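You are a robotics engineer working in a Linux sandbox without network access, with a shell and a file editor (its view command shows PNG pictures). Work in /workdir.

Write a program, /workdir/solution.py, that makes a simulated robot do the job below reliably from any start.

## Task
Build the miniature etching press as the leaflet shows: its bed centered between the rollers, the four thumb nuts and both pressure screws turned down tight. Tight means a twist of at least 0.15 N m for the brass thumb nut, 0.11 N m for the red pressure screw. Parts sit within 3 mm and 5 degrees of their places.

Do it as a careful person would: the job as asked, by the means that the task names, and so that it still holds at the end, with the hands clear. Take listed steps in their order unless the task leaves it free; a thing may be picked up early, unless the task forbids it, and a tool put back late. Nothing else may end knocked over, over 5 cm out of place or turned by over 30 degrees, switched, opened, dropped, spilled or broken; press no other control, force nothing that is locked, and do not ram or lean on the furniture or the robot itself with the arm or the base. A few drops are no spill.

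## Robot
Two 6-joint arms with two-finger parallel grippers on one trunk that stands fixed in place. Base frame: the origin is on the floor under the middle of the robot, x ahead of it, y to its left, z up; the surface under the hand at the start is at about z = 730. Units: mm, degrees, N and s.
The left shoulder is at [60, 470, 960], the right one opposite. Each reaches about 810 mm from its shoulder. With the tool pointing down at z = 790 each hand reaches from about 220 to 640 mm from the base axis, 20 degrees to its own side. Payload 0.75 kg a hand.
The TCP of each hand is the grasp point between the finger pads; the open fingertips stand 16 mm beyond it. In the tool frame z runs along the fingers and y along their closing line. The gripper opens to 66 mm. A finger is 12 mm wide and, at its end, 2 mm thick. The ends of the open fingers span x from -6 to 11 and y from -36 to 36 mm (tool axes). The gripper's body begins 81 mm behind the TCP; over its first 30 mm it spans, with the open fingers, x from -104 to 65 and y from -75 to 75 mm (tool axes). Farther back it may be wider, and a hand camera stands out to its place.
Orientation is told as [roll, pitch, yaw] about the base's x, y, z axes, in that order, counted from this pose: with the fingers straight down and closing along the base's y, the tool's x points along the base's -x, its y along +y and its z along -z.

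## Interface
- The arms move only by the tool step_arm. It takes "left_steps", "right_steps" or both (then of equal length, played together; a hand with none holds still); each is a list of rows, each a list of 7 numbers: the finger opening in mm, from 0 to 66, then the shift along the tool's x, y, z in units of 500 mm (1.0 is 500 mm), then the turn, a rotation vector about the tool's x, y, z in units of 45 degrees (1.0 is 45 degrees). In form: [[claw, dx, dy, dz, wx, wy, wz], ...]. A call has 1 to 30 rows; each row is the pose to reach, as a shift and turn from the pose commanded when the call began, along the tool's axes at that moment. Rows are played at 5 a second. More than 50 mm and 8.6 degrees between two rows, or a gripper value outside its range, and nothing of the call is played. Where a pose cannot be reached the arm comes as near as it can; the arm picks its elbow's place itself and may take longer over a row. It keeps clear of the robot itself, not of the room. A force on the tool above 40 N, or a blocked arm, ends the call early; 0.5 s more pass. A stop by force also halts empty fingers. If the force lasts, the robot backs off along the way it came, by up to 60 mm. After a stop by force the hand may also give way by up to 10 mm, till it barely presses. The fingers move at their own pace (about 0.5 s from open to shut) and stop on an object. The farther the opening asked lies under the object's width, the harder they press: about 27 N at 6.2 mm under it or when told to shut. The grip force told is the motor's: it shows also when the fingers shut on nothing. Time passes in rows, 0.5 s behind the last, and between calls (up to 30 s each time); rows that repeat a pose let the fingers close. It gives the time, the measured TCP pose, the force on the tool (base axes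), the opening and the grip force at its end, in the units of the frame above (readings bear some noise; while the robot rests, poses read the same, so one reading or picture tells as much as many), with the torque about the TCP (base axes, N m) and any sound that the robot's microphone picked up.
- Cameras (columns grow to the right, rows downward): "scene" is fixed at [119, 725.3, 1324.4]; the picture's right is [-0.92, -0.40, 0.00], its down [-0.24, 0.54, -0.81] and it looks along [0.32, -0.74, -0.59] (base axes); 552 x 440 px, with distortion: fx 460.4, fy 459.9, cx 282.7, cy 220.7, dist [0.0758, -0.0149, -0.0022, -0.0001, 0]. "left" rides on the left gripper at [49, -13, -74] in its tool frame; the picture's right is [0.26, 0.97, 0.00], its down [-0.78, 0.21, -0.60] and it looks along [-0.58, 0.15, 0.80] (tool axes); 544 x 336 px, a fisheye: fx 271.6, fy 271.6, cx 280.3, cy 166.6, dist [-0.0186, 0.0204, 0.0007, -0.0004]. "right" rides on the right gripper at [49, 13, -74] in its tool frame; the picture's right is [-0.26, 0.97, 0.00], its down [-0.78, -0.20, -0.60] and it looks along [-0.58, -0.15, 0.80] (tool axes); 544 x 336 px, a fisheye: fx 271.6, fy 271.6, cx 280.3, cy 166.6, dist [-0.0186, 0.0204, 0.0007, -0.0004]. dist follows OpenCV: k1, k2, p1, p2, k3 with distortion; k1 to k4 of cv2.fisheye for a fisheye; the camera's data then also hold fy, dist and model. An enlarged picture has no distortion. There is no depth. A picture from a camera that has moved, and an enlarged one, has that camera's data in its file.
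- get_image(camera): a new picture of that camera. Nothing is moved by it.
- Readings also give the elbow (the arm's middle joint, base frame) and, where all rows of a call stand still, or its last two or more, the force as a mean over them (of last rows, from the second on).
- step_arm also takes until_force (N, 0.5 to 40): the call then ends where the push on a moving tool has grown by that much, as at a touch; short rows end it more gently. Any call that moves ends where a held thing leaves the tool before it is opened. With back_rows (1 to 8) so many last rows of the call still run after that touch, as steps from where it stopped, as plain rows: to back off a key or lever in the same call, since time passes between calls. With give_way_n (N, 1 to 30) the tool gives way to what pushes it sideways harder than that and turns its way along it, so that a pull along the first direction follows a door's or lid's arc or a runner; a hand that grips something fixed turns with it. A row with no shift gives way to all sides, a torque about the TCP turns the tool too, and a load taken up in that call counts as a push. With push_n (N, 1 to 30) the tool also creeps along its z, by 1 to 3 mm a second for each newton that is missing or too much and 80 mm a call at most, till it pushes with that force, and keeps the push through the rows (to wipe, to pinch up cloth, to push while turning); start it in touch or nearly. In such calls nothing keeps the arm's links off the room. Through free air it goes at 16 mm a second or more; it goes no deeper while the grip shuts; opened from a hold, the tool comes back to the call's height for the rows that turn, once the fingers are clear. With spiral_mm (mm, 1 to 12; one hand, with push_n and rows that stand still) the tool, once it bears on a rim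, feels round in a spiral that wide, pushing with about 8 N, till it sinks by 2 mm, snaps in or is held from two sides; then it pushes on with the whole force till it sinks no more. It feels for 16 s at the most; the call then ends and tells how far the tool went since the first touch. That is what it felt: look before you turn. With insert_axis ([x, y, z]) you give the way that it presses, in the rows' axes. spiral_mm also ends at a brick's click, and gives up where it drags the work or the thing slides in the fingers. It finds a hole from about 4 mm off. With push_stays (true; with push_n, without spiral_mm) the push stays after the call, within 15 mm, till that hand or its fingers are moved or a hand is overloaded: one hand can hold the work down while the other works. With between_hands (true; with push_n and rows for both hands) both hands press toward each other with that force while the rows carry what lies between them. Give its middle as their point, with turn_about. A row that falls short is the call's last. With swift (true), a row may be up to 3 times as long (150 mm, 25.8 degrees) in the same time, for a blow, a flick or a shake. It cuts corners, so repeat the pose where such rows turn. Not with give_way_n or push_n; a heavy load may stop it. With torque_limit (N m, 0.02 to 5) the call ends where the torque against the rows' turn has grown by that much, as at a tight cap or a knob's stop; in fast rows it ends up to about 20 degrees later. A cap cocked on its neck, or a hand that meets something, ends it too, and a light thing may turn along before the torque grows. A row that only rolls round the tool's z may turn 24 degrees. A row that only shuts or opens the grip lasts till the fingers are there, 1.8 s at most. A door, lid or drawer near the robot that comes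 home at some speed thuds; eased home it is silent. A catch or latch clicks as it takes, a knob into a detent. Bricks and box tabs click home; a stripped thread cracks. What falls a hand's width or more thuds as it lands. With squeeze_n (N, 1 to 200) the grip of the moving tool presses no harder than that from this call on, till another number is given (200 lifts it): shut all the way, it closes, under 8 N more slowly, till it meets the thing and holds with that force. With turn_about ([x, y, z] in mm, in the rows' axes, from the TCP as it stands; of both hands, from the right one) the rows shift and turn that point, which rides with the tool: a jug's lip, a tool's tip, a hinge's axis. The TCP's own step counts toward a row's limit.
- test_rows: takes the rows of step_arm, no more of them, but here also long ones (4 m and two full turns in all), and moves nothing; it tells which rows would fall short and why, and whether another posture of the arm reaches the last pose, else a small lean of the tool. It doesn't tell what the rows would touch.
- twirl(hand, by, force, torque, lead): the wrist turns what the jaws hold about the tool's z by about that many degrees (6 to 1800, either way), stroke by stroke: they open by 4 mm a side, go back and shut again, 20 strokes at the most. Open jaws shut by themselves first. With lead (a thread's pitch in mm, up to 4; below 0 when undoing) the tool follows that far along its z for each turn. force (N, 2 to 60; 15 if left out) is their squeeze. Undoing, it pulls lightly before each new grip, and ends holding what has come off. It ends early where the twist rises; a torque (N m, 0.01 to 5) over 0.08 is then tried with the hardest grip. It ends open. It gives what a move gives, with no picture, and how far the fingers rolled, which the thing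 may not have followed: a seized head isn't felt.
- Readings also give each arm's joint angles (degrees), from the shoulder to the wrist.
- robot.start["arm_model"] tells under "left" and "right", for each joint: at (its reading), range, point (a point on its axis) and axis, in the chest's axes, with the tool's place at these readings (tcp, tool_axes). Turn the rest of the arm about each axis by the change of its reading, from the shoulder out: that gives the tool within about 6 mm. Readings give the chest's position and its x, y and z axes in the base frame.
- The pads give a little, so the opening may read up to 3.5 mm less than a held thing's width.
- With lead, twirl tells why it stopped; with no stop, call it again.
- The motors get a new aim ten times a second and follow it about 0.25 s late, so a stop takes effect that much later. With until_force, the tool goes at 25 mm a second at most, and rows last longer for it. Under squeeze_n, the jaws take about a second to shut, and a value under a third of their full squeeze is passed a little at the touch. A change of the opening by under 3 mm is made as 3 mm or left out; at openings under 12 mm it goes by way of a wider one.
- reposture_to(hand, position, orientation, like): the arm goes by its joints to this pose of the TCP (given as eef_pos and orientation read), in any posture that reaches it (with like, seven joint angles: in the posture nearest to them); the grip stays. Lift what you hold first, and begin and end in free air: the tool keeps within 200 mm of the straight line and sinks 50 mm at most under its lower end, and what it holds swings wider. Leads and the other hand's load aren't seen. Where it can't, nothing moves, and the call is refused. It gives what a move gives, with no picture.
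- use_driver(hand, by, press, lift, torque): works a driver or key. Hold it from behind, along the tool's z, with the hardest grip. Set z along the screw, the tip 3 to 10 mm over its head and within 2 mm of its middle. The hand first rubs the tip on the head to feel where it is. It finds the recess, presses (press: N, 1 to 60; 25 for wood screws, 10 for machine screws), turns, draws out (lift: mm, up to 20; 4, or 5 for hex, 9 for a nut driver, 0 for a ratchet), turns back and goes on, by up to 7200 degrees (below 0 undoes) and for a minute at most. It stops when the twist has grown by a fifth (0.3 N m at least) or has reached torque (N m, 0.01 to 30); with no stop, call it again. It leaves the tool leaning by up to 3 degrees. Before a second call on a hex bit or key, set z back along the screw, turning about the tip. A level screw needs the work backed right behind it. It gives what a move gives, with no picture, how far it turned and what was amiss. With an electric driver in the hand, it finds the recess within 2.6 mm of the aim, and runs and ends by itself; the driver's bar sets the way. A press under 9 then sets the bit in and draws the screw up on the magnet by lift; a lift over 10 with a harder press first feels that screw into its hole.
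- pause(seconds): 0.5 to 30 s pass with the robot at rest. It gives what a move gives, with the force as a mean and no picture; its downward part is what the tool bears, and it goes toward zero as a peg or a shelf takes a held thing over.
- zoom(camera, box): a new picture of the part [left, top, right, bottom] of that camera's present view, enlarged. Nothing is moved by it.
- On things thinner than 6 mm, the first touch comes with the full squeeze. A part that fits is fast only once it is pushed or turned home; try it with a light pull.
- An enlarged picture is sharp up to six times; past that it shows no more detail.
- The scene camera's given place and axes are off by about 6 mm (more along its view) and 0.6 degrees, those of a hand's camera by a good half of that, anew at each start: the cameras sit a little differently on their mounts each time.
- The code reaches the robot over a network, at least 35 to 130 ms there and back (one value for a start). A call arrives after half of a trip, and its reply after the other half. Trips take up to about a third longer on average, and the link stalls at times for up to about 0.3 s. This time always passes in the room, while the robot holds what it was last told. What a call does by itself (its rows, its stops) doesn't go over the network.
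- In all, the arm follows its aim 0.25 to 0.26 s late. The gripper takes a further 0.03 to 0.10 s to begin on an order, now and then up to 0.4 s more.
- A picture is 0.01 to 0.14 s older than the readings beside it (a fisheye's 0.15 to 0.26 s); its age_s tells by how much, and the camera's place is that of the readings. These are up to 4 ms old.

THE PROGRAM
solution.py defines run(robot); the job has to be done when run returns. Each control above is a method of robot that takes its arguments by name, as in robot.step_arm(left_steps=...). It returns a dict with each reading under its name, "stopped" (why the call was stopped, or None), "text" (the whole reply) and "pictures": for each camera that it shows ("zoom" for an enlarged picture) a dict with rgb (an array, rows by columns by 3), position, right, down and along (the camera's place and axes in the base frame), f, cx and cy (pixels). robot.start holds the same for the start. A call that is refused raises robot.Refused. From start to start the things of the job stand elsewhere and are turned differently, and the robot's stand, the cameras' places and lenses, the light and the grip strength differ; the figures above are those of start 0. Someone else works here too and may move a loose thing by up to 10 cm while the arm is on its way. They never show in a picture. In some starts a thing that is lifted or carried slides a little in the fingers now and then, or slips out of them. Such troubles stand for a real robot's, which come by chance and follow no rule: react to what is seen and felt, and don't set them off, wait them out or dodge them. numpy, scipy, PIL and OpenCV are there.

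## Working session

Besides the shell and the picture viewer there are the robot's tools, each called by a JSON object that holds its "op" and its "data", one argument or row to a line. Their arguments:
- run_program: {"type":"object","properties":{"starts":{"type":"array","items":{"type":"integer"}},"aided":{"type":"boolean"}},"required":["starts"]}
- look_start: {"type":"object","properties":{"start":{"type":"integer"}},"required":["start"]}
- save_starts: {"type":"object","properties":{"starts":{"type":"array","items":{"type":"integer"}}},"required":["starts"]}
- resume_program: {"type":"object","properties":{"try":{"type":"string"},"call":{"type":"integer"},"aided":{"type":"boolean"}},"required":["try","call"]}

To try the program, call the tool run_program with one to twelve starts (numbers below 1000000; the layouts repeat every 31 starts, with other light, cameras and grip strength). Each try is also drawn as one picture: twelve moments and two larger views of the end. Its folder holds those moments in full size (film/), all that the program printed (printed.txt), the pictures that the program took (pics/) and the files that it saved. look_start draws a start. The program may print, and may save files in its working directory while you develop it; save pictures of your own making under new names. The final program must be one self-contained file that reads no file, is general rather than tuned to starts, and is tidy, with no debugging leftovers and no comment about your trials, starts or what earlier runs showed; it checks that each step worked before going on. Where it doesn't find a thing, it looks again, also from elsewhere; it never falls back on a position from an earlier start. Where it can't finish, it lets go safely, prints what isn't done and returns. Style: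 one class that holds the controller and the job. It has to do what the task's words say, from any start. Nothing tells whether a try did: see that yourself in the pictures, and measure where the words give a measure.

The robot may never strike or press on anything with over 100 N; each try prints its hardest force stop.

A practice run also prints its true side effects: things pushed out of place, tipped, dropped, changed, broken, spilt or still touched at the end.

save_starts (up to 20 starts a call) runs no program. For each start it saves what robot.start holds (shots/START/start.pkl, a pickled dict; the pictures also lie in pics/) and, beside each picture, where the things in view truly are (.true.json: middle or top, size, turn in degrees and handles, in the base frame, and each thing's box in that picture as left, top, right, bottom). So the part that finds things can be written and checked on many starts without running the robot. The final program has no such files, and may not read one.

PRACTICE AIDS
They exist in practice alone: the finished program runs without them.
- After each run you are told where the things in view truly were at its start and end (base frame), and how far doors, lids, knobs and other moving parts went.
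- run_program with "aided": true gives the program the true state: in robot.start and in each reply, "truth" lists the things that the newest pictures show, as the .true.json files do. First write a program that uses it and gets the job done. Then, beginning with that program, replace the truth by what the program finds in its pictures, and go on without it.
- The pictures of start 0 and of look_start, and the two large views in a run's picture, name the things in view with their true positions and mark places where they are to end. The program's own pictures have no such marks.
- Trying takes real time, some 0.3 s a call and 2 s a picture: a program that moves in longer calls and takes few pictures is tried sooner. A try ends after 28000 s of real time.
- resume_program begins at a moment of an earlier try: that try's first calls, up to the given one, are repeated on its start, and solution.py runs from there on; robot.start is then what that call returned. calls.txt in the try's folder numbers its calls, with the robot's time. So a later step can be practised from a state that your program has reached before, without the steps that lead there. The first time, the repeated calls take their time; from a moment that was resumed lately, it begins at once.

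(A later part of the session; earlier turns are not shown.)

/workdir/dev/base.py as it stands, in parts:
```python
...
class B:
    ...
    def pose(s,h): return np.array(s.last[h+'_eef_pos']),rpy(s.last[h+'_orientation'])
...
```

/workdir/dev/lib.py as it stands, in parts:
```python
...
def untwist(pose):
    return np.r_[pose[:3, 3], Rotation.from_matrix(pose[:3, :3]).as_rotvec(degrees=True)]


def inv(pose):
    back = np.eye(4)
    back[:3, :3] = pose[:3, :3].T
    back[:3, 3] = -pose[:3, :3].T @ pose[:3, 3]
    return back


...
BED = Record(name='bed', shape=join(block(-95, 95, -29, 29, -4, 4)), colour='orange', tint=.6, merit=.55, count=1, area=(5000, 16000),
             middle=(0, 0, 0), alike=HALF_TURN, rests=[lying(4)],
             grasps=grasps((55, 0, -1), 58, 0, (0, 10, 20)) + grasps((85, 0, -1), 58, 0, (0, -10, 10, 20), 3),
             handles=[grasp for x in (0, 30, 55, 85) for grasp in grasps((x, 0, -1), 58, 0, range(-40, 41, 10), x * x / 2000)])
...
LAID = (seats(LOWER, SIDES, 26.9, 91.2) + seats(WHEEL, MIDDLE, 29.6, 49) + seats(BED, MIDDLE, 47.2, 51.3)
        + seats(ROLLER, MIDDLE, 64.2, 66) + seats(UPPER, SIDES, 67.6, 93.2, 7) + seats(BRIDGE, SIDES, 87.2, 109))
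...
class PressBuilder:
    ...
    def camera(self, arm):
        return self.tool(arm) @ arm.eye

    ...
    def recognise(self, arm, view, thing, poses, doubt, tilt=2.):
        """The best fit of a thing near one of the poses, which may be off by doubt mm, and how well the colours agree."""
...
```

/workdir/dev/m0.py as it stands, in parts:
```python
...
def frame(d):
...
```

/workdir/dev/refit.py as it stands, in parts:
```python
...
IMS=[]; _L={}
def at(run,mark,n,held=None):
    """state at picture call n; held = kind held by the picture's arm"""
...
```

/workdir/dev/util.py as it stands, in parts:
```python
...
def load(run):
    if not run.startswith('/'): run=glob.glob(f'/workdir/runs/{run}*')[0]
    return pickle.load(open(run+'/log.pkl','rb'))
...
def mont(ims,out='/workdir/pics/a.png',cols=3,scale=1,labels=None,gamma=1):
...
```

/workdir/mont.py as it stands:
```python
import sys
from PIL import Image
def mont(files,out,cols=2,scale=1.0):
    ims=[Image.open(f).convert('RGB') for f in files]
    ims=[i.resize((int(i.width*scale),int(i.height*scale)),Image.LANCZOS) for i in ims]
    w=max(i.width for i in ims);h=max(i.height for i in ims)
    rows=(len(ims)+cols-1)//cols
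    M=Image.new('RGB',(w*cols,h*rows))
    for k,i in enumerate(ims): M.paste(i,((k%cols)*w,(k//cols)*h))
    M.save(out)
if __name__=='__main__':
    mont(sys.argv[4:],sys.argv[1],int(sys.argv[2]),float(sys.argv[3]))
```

View /workdir/pics/a.png

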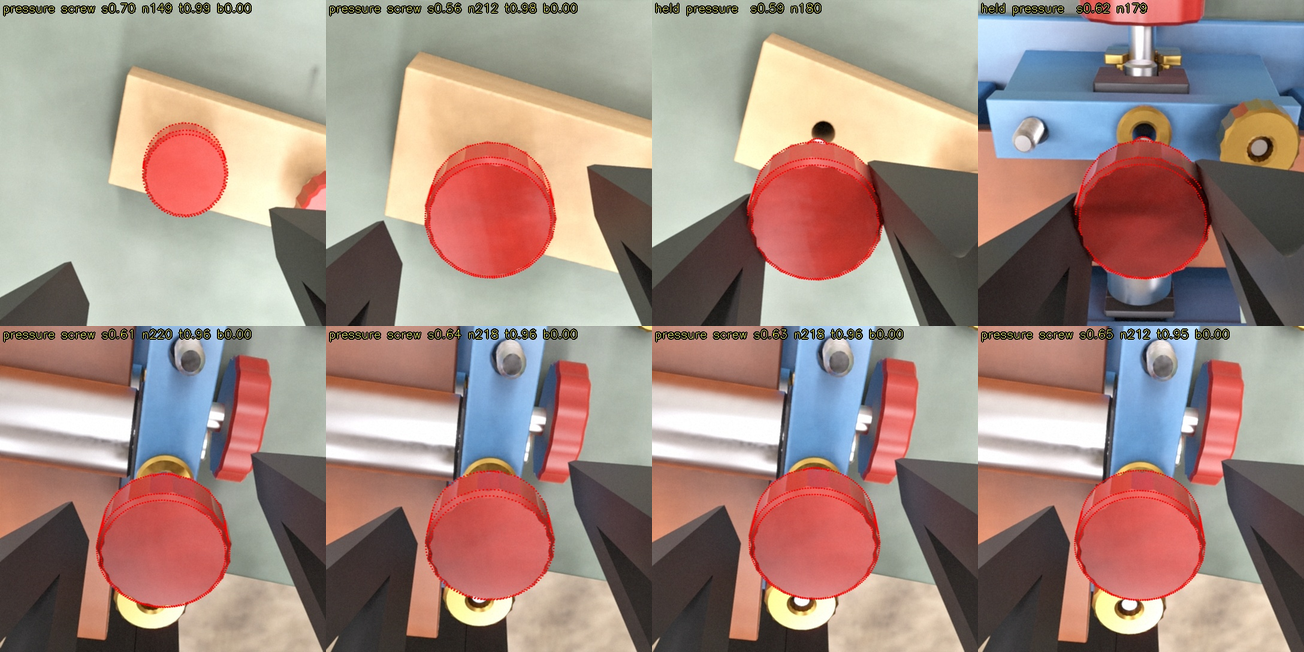

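```bash
cd /workdir && cat > /tmp/t.py <<'E'
exec(open('/workdir/dev/refit.py').read())
L=load('028'); 
ns=[int(l.split()[0]) for l in open('/workdir/runs/028_start5/notes.txt') if ' see frame' in l]
print(ns)
for n in [x for x in ns if 300<x<495]:
    mark=max(m for m in (306,344,395,426,458,490) if m<=max(n+3,306))
    s,arm,view=at('028_start5',mark,n); s.note=lambda *a:0
    f=s.recognise(arm,view,s.frame,[s.frame.pose],2); F=s.camera(arm)@f.pose
    bed=[t for t in s.things if t.kind is BED][0]
    g=s.recognise(arm,view,bed,[F@LAID[3].pose],3,.5)
    if g.score: print(n,arm.name,'%.2f %.2f n%d'%(f.score,g.score,len(g.points)),untwist(inv(f.pose@LAID[3].pose)@g.pose))
mont(IMS[1::2][:8],cols=4,scale=.6)
E
python3 /tmp/t.py; grep -A22 "insert left bed" runs/028_start5/notes.txt | grep -E "held|see bed|hop" | cut -c1-150
```

```text
[264, 268, 274, 295, 299, 305, 333, 337, 343, 381, 384, 388, 394, 413, 416, 420, 425, 446, 449, 457, 476, 479, 489, 546, 558, 567]
305 left 0.83 0.92 n93 [-3.38  0.59  0.14 -0.09  0.01 -0.08]
333 right 0.70 0.74 n197 [-3.07  0.39 -0.83 -0.27 -0.04  0.72]
337 right 0.74 0.63 n91 [-2.96  0.68 -0.07  0.04 -0.01  0.36]
343 right 0.82 0.86 n102 [-3.18  0.85 -0.55  0.06  0.02  0.19]
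381 left 0.73 0.68 n103 [-3.37  0.87  0.    0.02 -0.08  0.06]
384 left 0.74 0.68 n91 [-3.82 -0.02  0.2   0.05  0.03 -0.3 ]
388 left 0.74 0.72 n95 [-4.32  0.48  0.33  0.13  0.08  0.4 ]
394 left 0.81 0.78 n98 [-3.67  0.53  0.36  0.13  0.09  0.27]
413 left 0.62 0.88 n49 [-0.01  0.51  0.19 -0.01  0.02 -0.61]
416 left 0.74 0.96 n36 [ 0.07  0.82  0.36 -0.02  0.05 -0.26]
420 left 0.77 0.97 n39 [ 0.04  0.82  0.41 -0.05  0.08 -0.3 ]
425 left 0.84 0.94 n54 [-0.1   0.92  0.56 -0.09  0.08 -0.06]
446 left 0.64 0.54 n93 [-2.82  0.94  0.16  0.03  0.09  0.5 ]
449 left 0.55 0.45 n87 [-2.59  0.68  0.25  0.05  0.    0.29]
457 left 0.82 0.80 n53 [-3.07  0.61  0.17  0.05  0.04  0.11]
476 left 0.52 0.83 n46 [ 0.15  1.31  0.19 -0.05 -0.02 -0.68]
479 left 0.47 0.95 n39 [-0.1   1.37  0.33 -0.03  0.04  0.35]
489 left 0.82 0.81 n42 [ 0.03  0.69  0.15 -0.02  0.01 -0.23]
294 held bed s0.98 n108 change [-0.14  0.08 -0.13 -0.12 -0.07 -0.04] pos [57.58  0.09 24.53] w 57.4
296 hop err [ 4.64  0.59 -0.7 ] [ 0.69 -0.49 -0.3 ] droop [-0.42  0.42  0.53 -0.02 -0.35 -0.12]
297 hop err [ 0.17 -0.53 -0.96] [-0.41  0.05 -0.23] droop [-0.32  0.91 -0.23 -0.23  0.26  0.29]
298 held bed s0.92 n107 change [ 0.04 -0.21  0.58  0.08  0.3   0.14] pos [57.63 -0.11 23.95] w 57.4
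306 see bed s0.71 n95 t0.77 b0.22 [-0.14  0.81 -0.2  -0.03  0.26 -0.17]
315 hop err [-1.05  3.86  0.47] [ 0.55 -0.38 -0.58] droop [ 0.37  0.38  0.63 -0.13 -0.27 -0.14]
```

```bash
cd /workdir && python3 mont.py pics/a.png 4 0.6 runs/028_start5/v0280.jpg runs/028_start5/v0285.jpg runs/028_start5/v0290.jpg runs/028_start5/v0298.jpg runs/028_start5/v0299.jpg runs/028_start5/v0305.jpg runs/028_start5/v0306.jpg runs/028_start5/v0343.jpg; sed -n '/take left bed/,/insert left bed/p' runs/028_start5/notes.txt | grep -E "held|see bed|hop" | cut -c1-150
```

```text
281 see bed s1.00 n92 t1.00 b0.00 [-5.77 -2.49 -0.51 -0.02 -0.3   0.35]
283 hop err [-0.64  3.79 -3.28] [-0.05  0.23 -0.29] droop [-0.36  0.59  0.83 -0.01  0.23 -0.1 ]
284 see bed s0.99 n115 t1.00 b0.00 [-0.29  0.54 -0.76  0.17 -0.35 -0.08]
285 hop err [-0.09 -0.07  0.01] [-0.07  0.03 -0.06] droop [-0.34  0.61  0.8  -0.04  0.28 -0.04]
286 see bed s0.99 n126 t1.00 b0.00 [-0.17  0.23  0.06  0.26 -0.23  0.01]
290 held bed s1.00 n109 change [ 0.07  0.01 -0.25 -0.4   0.43  0.12] pos [57.46  0.01 24.38] w 57.4Traceback (most recent call last):
  File "/workdir/mont.py", line 12, in <module>
    mont(sys.argv[4:],sys.argv[1],int(sys.argv[2]),float(sys.argv[3]))
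    ~~~~^^^^^^^^^^^^^^^^^^^^^^^^^^^^^^^^^^^^^^^^^^^^^^^^^^^^^^^^^^^^^^
  File "/workdir/mont.py", line 4, in mont
    ims=[Image.open(f).convert('RGB') for f in files]
         ~~~~~~~~~~^^^
    fp = builtins.open(filename, "rb")
FileNotFoundError: [Errno 2] No such file or directory: 'runs/028_start5/v0280.jpg'
```

```bash
cd /workdir && python3 mont.py pics/a.png 4 0.6 runs/028_start5/v0281.jpg runs/028_start5/v0286.jpg runs/028_start5/v0290.jpg runs/028_start5/v0298.jpg runs/028_start5/v0299.jpg runs/028_start5/v0305.jpg runs/028_start5/v0306.jpg runs/028_start5/v0343.jpg && echo ok
```

```text
ok
```

View /workdir/pics/a.png

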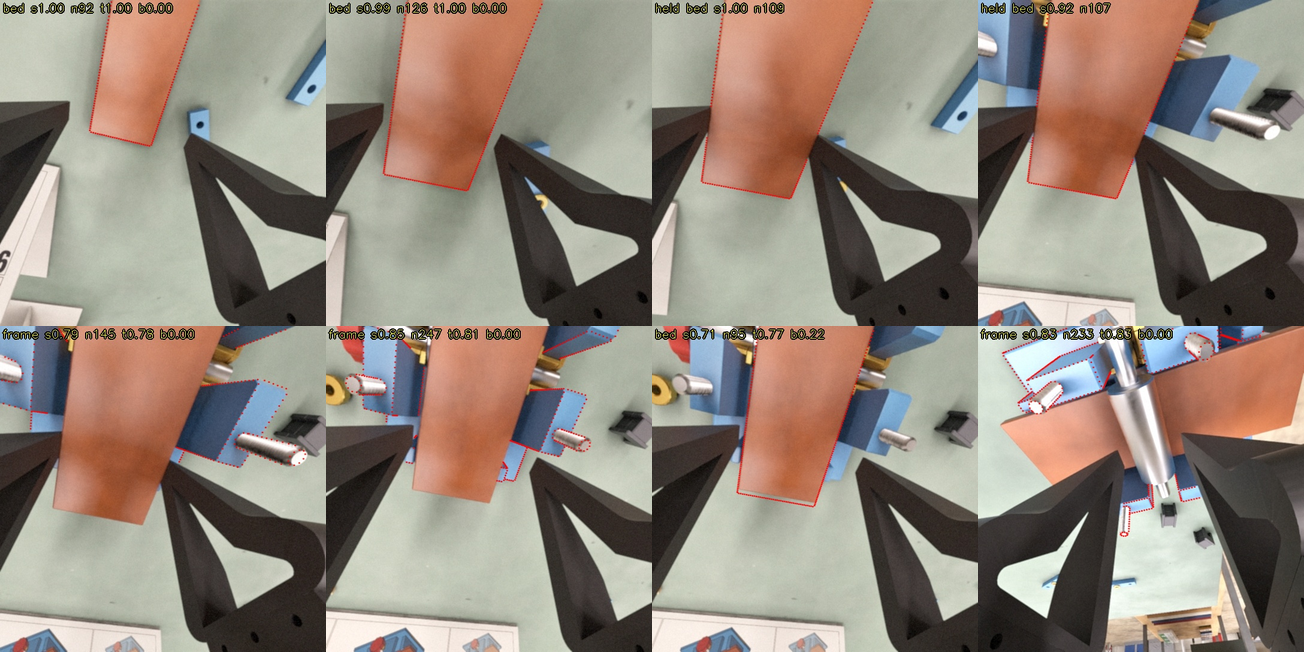

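```bash
cd /workdir; wc -l src/*.py dev/*.py; cat build.sh
```

```text
   126 src/a_geo.py
   278 src/b_shape.py
   190 src/c_vis.py
   161 src/d_core.py
   336 src/e_look.py
   381 src/f_plan.py
    28 src/g_job.py
    91 dev/base.py
    30 dev/c1.py
    10 dev/calls.py
    11 dev/chk.py
    28 dev/dims.py
    53 dev/dims2.py
    20 dev/e1.py
    31 dev/e2.py
    27 dev/e3.py
    25 dev/e4.py
     8 dev/ed.py
    25 dev/f1.py
    45 dev/f2.py
    58 dev/geo.py
    77 dev/harness.py
    11 dev/hops.py
    13 dev/hops2.py
    26 dev/k1.py
    32 dev/k2.py
    24 dev/k3.py
  1500 dev/lib.py
    44 dev/m0.py
    12 dev/masks.py
    61 dev/offplan.py
    24 dev/refit.py
    13 dev/replay.py
     4 dev/state.py
    11 dev/t1.py
     9 dev/t2.py
    16 dev/topmap.py
    34 dev/util.py
   237 dev/vis.py
    15 dev/x1.py
    20 dev/x10.py
    15 dev/x11.py
    10 dev/x12.py
     8 dev/x13.py
    40 dev/x14.py
     7 dev/x2.py
    24 dev/x3.py
    16 dev/x4.py
    29 dev/x5.py
    27 dev/x6.py
    22 dev/x7.py
    14 dev/x8.py
    20 dev/x9.py
  4377 total
#!/bin/sh
cd /workdir; cat src/[a-z]_*.py > dev/lib.py
if [ -n "$1" ]; then cat dev/lib.py dev/harness.py dev/$1.py > solution.py; else cp dev/lib.py solution.py; fi
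python3 -m py_compile solution.py
```

```bash
cd /workdir; cat src/a_geo.py src/b_shape.py
```

```text
"""Builds the miniature etching press with two soft arms, guided by the hand cameras.

Poses are 4x4 matrices in mm; angles are in degrees.
"""
import re
from functools import lru_cache
from itertools import product
from types import SimpleNamespace as Record

import cv2
import numpy as np
from scipy.optimize import least_squares
from scipy.spatial import ConvexHull
from scipy.spatial.transform import Rotation

TABLE = 730.


# ---------------------------------------------------------------- poses

def rot(axis, degrees):
    c, s = np.cos(np.radians(degrees)), np.sin(np.radians(degrees))
    i, j = {'x': (1, 2), 'y': (2, 0), 'z': (0, 1)}[axis]
    pose = np.eye(4)
    pose[i, i], pose[i, j], pose[j, i], pose[j, j] = c, -s, s, c
    return pose


def shift(x=0., y=0., z=0.):
    pose = np.eye(4)
    pose[:3, 3] = x, y, z
    return pose


def twist(v):
    """The pose for a shift and a rotation vector."""
    pose = shift(*v[:3])
    pose[:3, :3] = Rotation.from_rotvec(np.array(v[3:], float), degrees=True).as_matrix()
    return pose


def untwist(pose):
    return np.r_[pose[:3, 3], Rotation.from_matrix(pose[:3, :3]).as_rotvec(degrees=True)]


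def inv(pose):
    back = np.eye(4)
    back[:3, :3] = pose[:3, :3].T
    back[:3, 3] = -pose[:3, :3].T @ pose[:3, 3]
    return back


def apply(pose, points):
    return np.asarray(points, float) @ pose[:3, :3].T + pose[:3, 3]


def unit(v):
    v = np.asarray(v, float)
    return v / (np.linalg.norm(v, axis=-1, keepdims=True) + 1e-12)


def norm(v):
    return float(np.linalg.norm(v))


def wrap(angle, period=360.):
    return (angle + period / 2) % period - period / 2


def angle(a, b):
    return float(np.degrees(np.arccos(np.clip(unit(a) @ unit(b), -1, 1))))


def heading(v):
    return float(np.degrees(np.arctan2(v[1], v[0])))


def placed(pose, position):
    """The same orientation at another position."""
    return shift(*(np.asarray(position, float) - pose[:3, 3])) @ pose


def aligned(pose, own, way):
    """The pose, turned about its origin as little as it takes to point its vector `own` along `way`."""
    now = pose[:3, :3] @ own
    return placed(twist([0, 0, 0, *unit(np.cross(now, way)) * angle(now, way)]) @ pose, pose[:3, 3])


def blend(a, b, share):
    return a @ twist(untwist(inv(a) @ b) * share)


UP = np.array([0., 0., 1.])
DOWN = rot('y', 180)
NUDGES = [twist(.01 * row) for row in np.eye(6)]


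# ---------------------------------------------------------------- the arms' links

UPPER_ARM, FOREARM, HAND = np.array([60., 0., 300.]), 300., 199.8
JOINT_LOW, JOINT_HIGH = np.array([-170, -95, 24, -165, 14, -168.]), np.array([170, 66, 170, 165, 120, 168.])


def shoulder(side):
    return np.array([60., 470. * side, 960.])


def forward(side, q):
    return (shift(*shoulder(side)) @ rot('z', -side * q[0]) @ rot('y', q[1]) @ shift(*UPPER_ARM) @ rot('y', q[2])
            @ shift(z=FOREARM) @ rot('z', -side * q[3]) @ rot('y', q[4]) @ rot('z', -side * q[5]) @ shift(z=HAND))


def wrist(side, pose):
    """The wrist as seen from the shoulder."""
    return pose[:3, 3] - HAND * pose[:3, 2] - shoulder(side)


def inverse(side, pose):
    w, upper = wrist(side, pose), norm(UPPER_ARM)
    crook = np.arctan2(UPPER_ARM[0], UPPER_ARM[2])
    bend = np.arccos(np.clip((w @ w - upper ** 2 - FOREARM ** 2) / (2 * upper * FOREARM), -1, 1))
    lean = np.arctan2(np.hypot(w[0], w[1]), w[2]) - np.arctan2(FOREARM * np.sin(bend), upper + FOREARM * np.cos(bend))
    rest = (rot('z', heading(w)) @ rot('y', np.degrees(lean + bend))).T @ pose
    return np.array([-side * heading(w), np.degrees(lean - crook), np.degrees(bend + crook), -side * heading(rest[:2, 2]),
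                     angle(rest[:3, 2], UP), -side * heading([-rest[2, 0], rest[2, 1]])])


# ---------------------------------------------------------------- shapes made of convex pieces

def piece(corners=None, lines=(), rings=(), rods=()):
    hulls = [] if corners is None else [np.asarray(corners, float)]
    return Record(hulls=hulls, solids=[np.unique(ConvexHull(h).equations.round(5), axis=0) for h in hulls],
                  lines=list(lines), rings=list(rings), rods=list(rods))


def join(*pieces):
    shape = Record(**{key: sum((getattr(p, key) for p in pieces), []) for key in ('hulls', 'solids', 'lines', 'rings', 'rods')})
    shape.corners, shape.samples = np.concatenate(shape.hulls), {}
    shape.radius = np.linalg.norm(shape.corners, axis=1).max()
    return shape


def loft(a, b):
    """The solid between two outlines with matching corners."""
    a, b = np.array(a, float), np.array(b, float)
    return piece(np.r_[a, b], [line for i in range(len(a)) for line in ((a[i], a[i - 1]), (b[i], b[i - 1]), (a[i], b[i]))])


def prism(outline, y0, y1):
    return loft(*([(x, y, z) for x, z in outline] for y in (y0, y1)))


def block(x0, x1, y0, y1, z0, z1):
    return prism([(x0, z0), (x1, z0), (x1, z1), (x0, z1)], y0, y1)


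def circle(centre, axis, radius):
    u = unit(np.cross(axis, [1, .1, .2])) * radius
    return np.array(centre, float), u, np.cross(unit(axis), u)


def ring(centre, radius):
    return piece(rings=[circle(centre, UP, radius)])


def rod(a, b, radius, rims=(0, 1)):
    a, b = np.array(a, float), np.array(b, float)
    _, u, v = circle(a, b - a, radius)
    t = np.arange(16)[:, None] * np.pi / 8
    rim = np.cos(t) * u + np.sin(t) * v
    return piece(np.r_[a + rim, b + rim], rings=[((a, b)[i], u, v) for i in rims], rods=[(a, b, radius)])


def spaced(a, b, step):
    n = int(norm(b - a) / step + .5)
    return a + (b - a) * ((np.arange(n) + .75) / (n + .5))[:, None]


def edges(shape, step, eye=None):
    """Points on a shape's edges, and on the outlines of its rods as seen from eye, with their directions."""
    if step not in shape.samples:
        points = [spaced(a, b, step) for a, b in shape.lines]
        ways = [np.tile(unit(b - a), (len(p), 1)) for p, (a, b) in zip(points, shape.lines)]
        for centre, u, v in shape.rings:
            n = max(10, int(2 * np.pi * norm(u) / step))
            t = np.arange(n)[:, None] * 2 * np.pi / n
            points.append(centre + np.cos(t) * u + np.sin(t) * v)
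            ways.append(unit(np.cos(t) * v - np.sin(t) * u))
        shape.samples[step] = np.concatenate(points), np.concatenate(ways)
    points, ways = ([part] for part in shape.samples[step])
    for a, b, radius in shape.rods if eye is not None else ():
        axis, spine = unit(b - a), spaced(a, b, step)
        out = eye - a - axis * ((eye - a) @ axis)
        c = min(radius / (norm(out) + 1e-9), 1.)
        for s in (-1, 1):
            points.append(spine + radius * (c * unit(out) + s * np.sqrt(1 - c * c) * np.cross(axis, unit(out))))
            ways.append(np.tile(axis, (len(spine), 1)))
    return np.concatenate(points), np.concatenate(ways)


def hides(shape, points, eye, grow):
    """Which of the points the shape, grown by so much, hides from eye (all in its own axes)."""
    hidden = np.zeros(len(points), bool)
    for planes in shape.solids:
        near = points @ planes[:, :3].T + planes[:, 3] - grow
        slope = planes[:, :3] @ eye + planes[:, 3] - grow - near
        cut = -near / np.where(np.abs(slope) < 1e-9, 1e-9, slope)
        hidden |= np.where(slope < 0, cut, 0).max(1) < np.where(slope >= 0, cut, 1).min(1)
    return hidden


def gap(a, pose_a, b, pose_b, enough=25.):
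    """About how much room there is between two shapes; below zero they overlap."""
    room = enough
    for first, second, into in ((a, b, inv(pose_b) @ pose_a), (b, a, inv(pose_a) @ pose_b)):
        points = apply(into, np.r_[first.corners, edges(first, 4.)[0]])
        points = points[((points > second.corners.min(0) - room) & (points < second.corners.max(0) + room)).all(1)]
        for planes in second.solids if len(points) else ():
            room = min(room, (points @ planes[:, :3].T + planes[:, 3]).max(1).min())
    return room


def frame_shape():
    pieces = [block(-85, 85, -60, 60, 0, 9.5)]
    for y in (-1, 1):
        pieces.append(block(-10.6, 10.6, y * 36.2, y * 48, 9.5, 17.9))
        for x in (-1, 1):
            pieces += [prism([(x * 10.6, 9.5), (x * 48, 9.5), (x * 40, 82.2), (x * 10.6, 82.2)], y * 36.2, y * 48),
                       rod((x * 30, y * 42, 82.2), (x * 30, y * 42, 103), 2.9, rims=(0,)), ring((x * 30, y * 42, 104), 2.2),
                       block(x * 62.9, x * 73.6, y * 29.5, y * 35.7, 9.5, 47.2)]
    return join(*pieces, *(block(x * 62.2, x * 74, -29.5, 29.5, 9.5, 43.2) for x in (-1, 1)))


def bearing_shape(half, floor, throat, mouth, flare, up):
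    """A flanged U whose mouth points along up * z; floor and flare are heights from its back."""
    back, top = -up * half, up * half
    pieces = []
    for y0, y1, x in ((-9.5, -6.5, 13.9), (6.5, 9.5, 13.9), (-6.5, 6.5, 10.)):
        pieces.append(block(-x, x, y0, y1, back, back + up * floor))
        pieces += [prism([(s * throat, back + up * floor), (s * x, back + up * floor), (s * x, top), (s * mouth, top),
                          (s * throat, back + up * flare)], y0, y1) for s in (-1, 1)]
    return join(*pieces)


def bridge_shape():
    return join(block(-42, 42, -8, 8, -5, 4.9), rod((0, 0, 4.9), (0, 0, 8.1), 6.8), ring((0, 0, 8.1), 2.75),
                ring((0, 0, 8.1), 4.05), *(ring((x, 0, z), 3.43) for x in (-30, 30) for z in (-5, 4.9)))


def nut_shape():
    return join(rod((0, 0, -7), (0, 0, -2), 5.25, rims=(0,)), rod((0, 0, -2), (0, 0, 6.2), 10.),
                ring((0, 0, 7), 9.2), ring((0, 0, 7), 4.12), ring((0, 0, 6.2), 3.3))


def screw_shape():
    return join(rod((0, 0, -22), (0, 0, -6), 3., rims=(0,)), rod((0, 0, -6), (0, 0, 12), 6., rims=(0,)),
                rod((0, 0, 12), (0, 0, 21.1), 13.), ring((0, 0, 22), 12.13))


def roller_shape(wheel):
    pieces = [rod((0, -31, 0), (0, 31, 0), 13.), rod((0, 31, 0), (0, 53.7, 0), 4.95, rims=(1,)),
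              rod((0, -31, 0), (0, -62 if wheel else -53.7, 0), 4.95, rims=(1,))]
    return join(*pieces, *[rod((0, -62, 0), (0, -73.8, 0), 21.2)] * wheel)


def finger_point(x, up, side, opening, outer):
    return np.array([x, side * (opening / 2 + (min(1.6 + .44 * up, 16 + .12 * up) if outer else .05 + .095 * up)), 16 - up])


def finger_outline(up, back, front, side, opening):
    return [finger_point(x, up, side, opening, outer) for x, outer in ((back, 0), (front, 0), (front, 1), (back, 1))]


def tip_shape(opening):
    """The tapering ends of both fingers, in the tool's axes."""
    pieces = []
    for side in (-1, 1):
        a, b = (finger_outline(up, -1.5 - .344 * up, 8.4 + .2 * up, side, opening) for up in (0, 42))
        window = [(finger_point(2.35, 18, side, opening, 0), finger_point(x, 42, side, opening, 0)) for x in (7.25, -6.05)]
        pieces.append(piece(a + b, [*zip(a, b), *window, (a[0], a[1]), (a[1], a[2])]))
    return join(*pieces)


@lru_cache(None)
def finger_shape(opening):
    levels = (42, -16, 17), (49, -18, 19), (56, -20, 26.5), (66, -23, 28.5), (80, -24, 17), (97, -22, 20)
    return join(tip_shape(opening), *(loft(finger_outline(*low, side, opening), finger_outline(*high, side, opening))
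                                      for side in (-1, 1) for low, high in zip(levels, levels[1:])))


@lru_cache(None)
def hand_shape(opening):
    """Fingers, their rail, the wrist, the camera and the housing opposite it."""
    return join(finger_shape(opening), block(-22, 22, -75, 75, -108, -81), block(-28, 28, -32, 32, -200, -108),
                block(40, 65, -23, 23, -94, -68), block(-104, -28, -28, 28, -155, -105))


def rest_shape():
    return join(block(-62, 62, -58, 58, 0, 6), *(block(-55, 55, y - 3, y + 3, 6, 20) for y in (-43, 43)),
                *(block(x - 3.9, x + 3.9, y - 3, y + 3, 20, 26.6) for x in (-43.6, -24.4, 24.4, 43.6) for y in (-43, 43)))


def screw_block_shape():
    return join(block(-50, 50, -18, 18, 0, 22), *(ring((x, 0, 22), 3.6) for x in (-26, 26)))


def grasps(point, width, turn=0, tilts=(0,), cost=0., lead=3.4, deep=0., skews=(0,)):
    """Tool poses in a thing's axes with the fingertips at a point, closing along its y axis turned by `turn`.

    Fingers that come askew turn the thing square as they shut.
    """
    tools = [shift(*point) @ rot('z', turn) @ rot('y', tilt) @ DOWN @ rot('z', flip) @ shift(-lead, 0, deep - 16)
             for tilt in tilts for flip in (0, 180)]
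    return [Record(tool=rot('z', skew) @ tool, grip=inv(tool), width=width, cost=cost + abs(skew) / 3) for tool in tools for skew in skews]


def lying(height, axis='x', degrees=0.):
    return shift(z=height) @ rot(axis, degrees)


ALL_ROUND, HALF_TURN = range(0, 360, 10), [np.eye(4), rot('z', 180)]
SPINS, ROLLS = [rot('z', a) for a in range(0, 360, 15)], [rot('y', a) for a in ALL_ROUND]
ROLLER_TILTS, SKEWS = (0, -10, 10, -20, 20), (0, -10, 10, -20, 20)

# The sorts of things. area: of its patch of colour in mm^2; middle: of that patch; alike: turns that leave it the same;
# rests: the ways it can lie, the usual one first; grasps: for putting it in place; handles: only for moving it about.
FRAME = Record(name='frame', shape=frame_shape(), colour='blue', tint=.6, merit=.6, count=1, area=(9000, 60000), middle=(0, 0, 30),
               alike=HALF_TURN, rests=[lying(0)], grasps=[], handles=[])
LOWER = Record(name='lower bearing', shape=bearing_shape(8.9, 6.6, 5.4, 7.6, 13.8, 1), colour='brass', tint=.5, merit=.6, count=2,
               area=(150, 1500), middle=(0, 0, 0), alike=HALF_TURN,
               rests=[lying(9), lying(9.5, 'x', 90), lying(14, 'y', 90), lying(9, 'x', 180)],
               grasps=grasps((0, 0, -5.5), 19, 0, (0, -10, 10)),
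               handles=grasps((0, 0, -5), 19, 0, ALL_ROUND, skews=SKEWS) + grasps((0, 7, 0), 27.8, 90, ALL_ROUND, 1, skews=SKEWS))
UPPER = Record(name='upper bearing', shape=bearing_shape(10.9, 9.4, 5.55, 8.65, 16, -1), colour='grey', tint=.3, merit=.6, count=2,
               area=(200, 1700), middle=(0, 0, 0), alike=HALF_TURN,
               rests=[lying(11), lying(9.5, 'x', 90), lying(14, 'y', 90), lying(11, 'x', 180)],
               grasps=grasps((0, 0, 5), 19, 0, (0, -10, 10)),
               handles=grasps((0, 0, 5), 19, 0, ALL_ROUND, skews=SKEWS) + grasps((0, 7, 0), 27.8, 90, ALL_ROUND, 1, skews=SKEWS))
BRIDGE = Record(name='bridge', shape=bridge_shape(), colour='blue', tint=.6, merit=.6, count=2, area=(350, 2800), middle=(0, 0, 0),
                alike=HALF_TURN, rests=[lying(5), lying(8, 'x', 90), lying(8, 'x', 180)],
                grasps=grasps((0, 0, -1.5), 16, 0, (0, -10, 10)),
                handles=grasps((0, 0, 0), 16, 0, ALL_ROUND, skews=SKEWS) + grasps((20, 0, 0), 16, 0, ALL_ROUND, .5))
NUT = Record(name='thumb nut', shape=nut_shape(), colour='brass', tint=.6, merit=.45, count=4, area=(40, 800), middle=(0, 0, 0), alike=SPINS,
             rests=[lying(7), lying(9.7, 'x', 90), lying(7, 'x', 180)],
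             grasps=grasps((0, 0, -1), 19.6, lead=1)[:1], handles=grasps((0, 0, 2), 19.4, 0, ALL_ROUND, deep=3))
SCREW = Record(name='pressure screw', shape=screw_shape(), colour='red', tint=.5, merit=.45, count=2, area=(150, 1200), middle=(0, 0, 17),
               alike=SPINS, rests=[lying(28), lying(7.5, 'x', 73), lying(22, 'x', 180)],
               grasps=grasps((0, 0, 13), 25.6, lead=1)[:1], handles=grasps((0, 0, 16.5), 25.4, 0, ALL_ROUND, deep=4.5))
WHEEL = Record(name='handwheel roller', shape=roller_shape(True), colour='red', tint=0., merit=.55, count=1, area=(300, 2200),
               middle=(0, -68, 0), alike=ROLLS, rests=[lying(15.6, 'x', -4.9)],
               grasps=grasps((0, -4, -4), 26, 90, ROLLER_TILTS), handles=[])
ROLLER = Record(name='plain roller', shape=roller_shape(False), colour='grey', tint=0., merit=.6, count=1, area=(500, 3500),
                middle=(0, 0, 0), alike=ROLLS + [rot('z', 180) @ roll for roll in ROLLS], rests=[lying(13)],
                grasps=grasps((0, 0, -4), 26, 90, ROLLER_TILTS), handles=[])
BED = Record(name='bed', shape=join(block(-95, 95, -29, 29, -4, 4)), colour='orange', tint=.6, merit=.55, count=1, area=(5000, 16000),
             middle=(0, 0, 0), alike=HALF_TURN, rests=[lying(4)],
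             grasps=grasps((55, 0, -1), 58, 0, (0, 10, 20)) + grasps((85, 0, -1), 58, 0, (0, -10, 10, 20), 3),
             handles=[grasp for x in (0, 30, 55, 85) for grasp in grasps((x, 0, -1), 58, 0, range(-40, 41, 10), x * x / 2000)])
REST = Record(name='roller rest', shape=rest_shape(), colour='wood', tint=.75, merit=.45, count=1, area=(2500, 20000), middle=(0, 0, 0),
              alike=HALF_TURN, rests=[lying(0)], grasps=[], handles=[])
BLOCK = Record(name='screw block', shape=screw_block_shape(), colour='wood', tint=.5, merit=.55, count=1, area=(900, 7000),
               middle=(0, 0, 15), alike=HALF_TURN, rests=[lying(0)], grasps=[], handles=[])
KINDS = FRAME, BED, BRIDGE, LOWER, UPPER, NUT, SCREW, WHEEL, ROLLER, BLOCK, REST


def seats(kind, places, height, entry, drop=0.):
    """Places in the frame's axes; a part first meets the frame at the height `entry` and is let go `drop` above its place."""
    return [Record(kind=kind, pose=shift(x, y, height), entry=entry - height, drop=drop) for x, y in places]


MIDDLE, SIDES, STUDS = [(0, 0)], [(0, -42), (0, 42)], [(30, 42), (-30, 42), (30, -42), (-30, -42)]
LAID = (seats(LOWER, SIDES, 26.9, 91.2) + seats(WHEEL, MIDDLE, 29.6, 49) + seats(BED, MIDDLE, 47.2, 51.3)
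        + seats(ROLLER, MIDDLE, 64.2, 66) + seats(UPPER, SIDES, 67.6, 93.2, 7) + seats(BRIDGE, SIDES, 87.2, 109))
SCREWED = seats(NUT, STUDS, 99.1, 111) + seats(SCREW, SIDES, 100.5, 117.2)
HOLES = seats(SCREW, [(-26, 0), (26, 0)], 28, 44, 1)
CRADLES = [shift(x, 0, 25) @ turn for x in (-34, 34) for turn in HALF_TURN]
PLATFORM = join(block(-100, 185, -700, 700, 600, 843))


def a_thing(kind, pose, host=None):
    """A thing on the table, or one that rides on a host and has its pose given in the host's axes."""
    return Record(kind=kind, pose=host.pose @ pose if host else pose, host=host, seat=pose if host else None, done=False)


def home_side(kind):
    """The side whose arm usually handles that kind."""
    return 1 if kind in (LOWER, UPPER, BRIDGE, BED) else -1


def nearest_alike(kind, pose, other):
    """Of the poses that put a thing just where `pose` does, the one turned most like `other`."""
    if kind.alike is SPINS:
        return aligned(placed(other, pose[:3, 3]), UP, pose[:3, 2])
    if kind in (WHEEL, ROLLER):
        way = pose[:3, 1] * (np.sign(pose[:3, 1] @ other[:3, 1]) if kind is ROLLER else 1)
        return aligned(placed(other, pose[:3, 3]), [0, 1, 0], way)
    return max((pose @ turn for turn in kind.alike), key=lambda p: np.trace(p[:3, :3].T @ other[:3, :3]))


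def difference(kind, pose, other):
    """How far apart two poses of a thing are, in mm and degrees."""
    way = untwist(inv(nearest_alike(kind, pose, other)) @ other)
    return norm(way[:3]), norm(way[3:])
```

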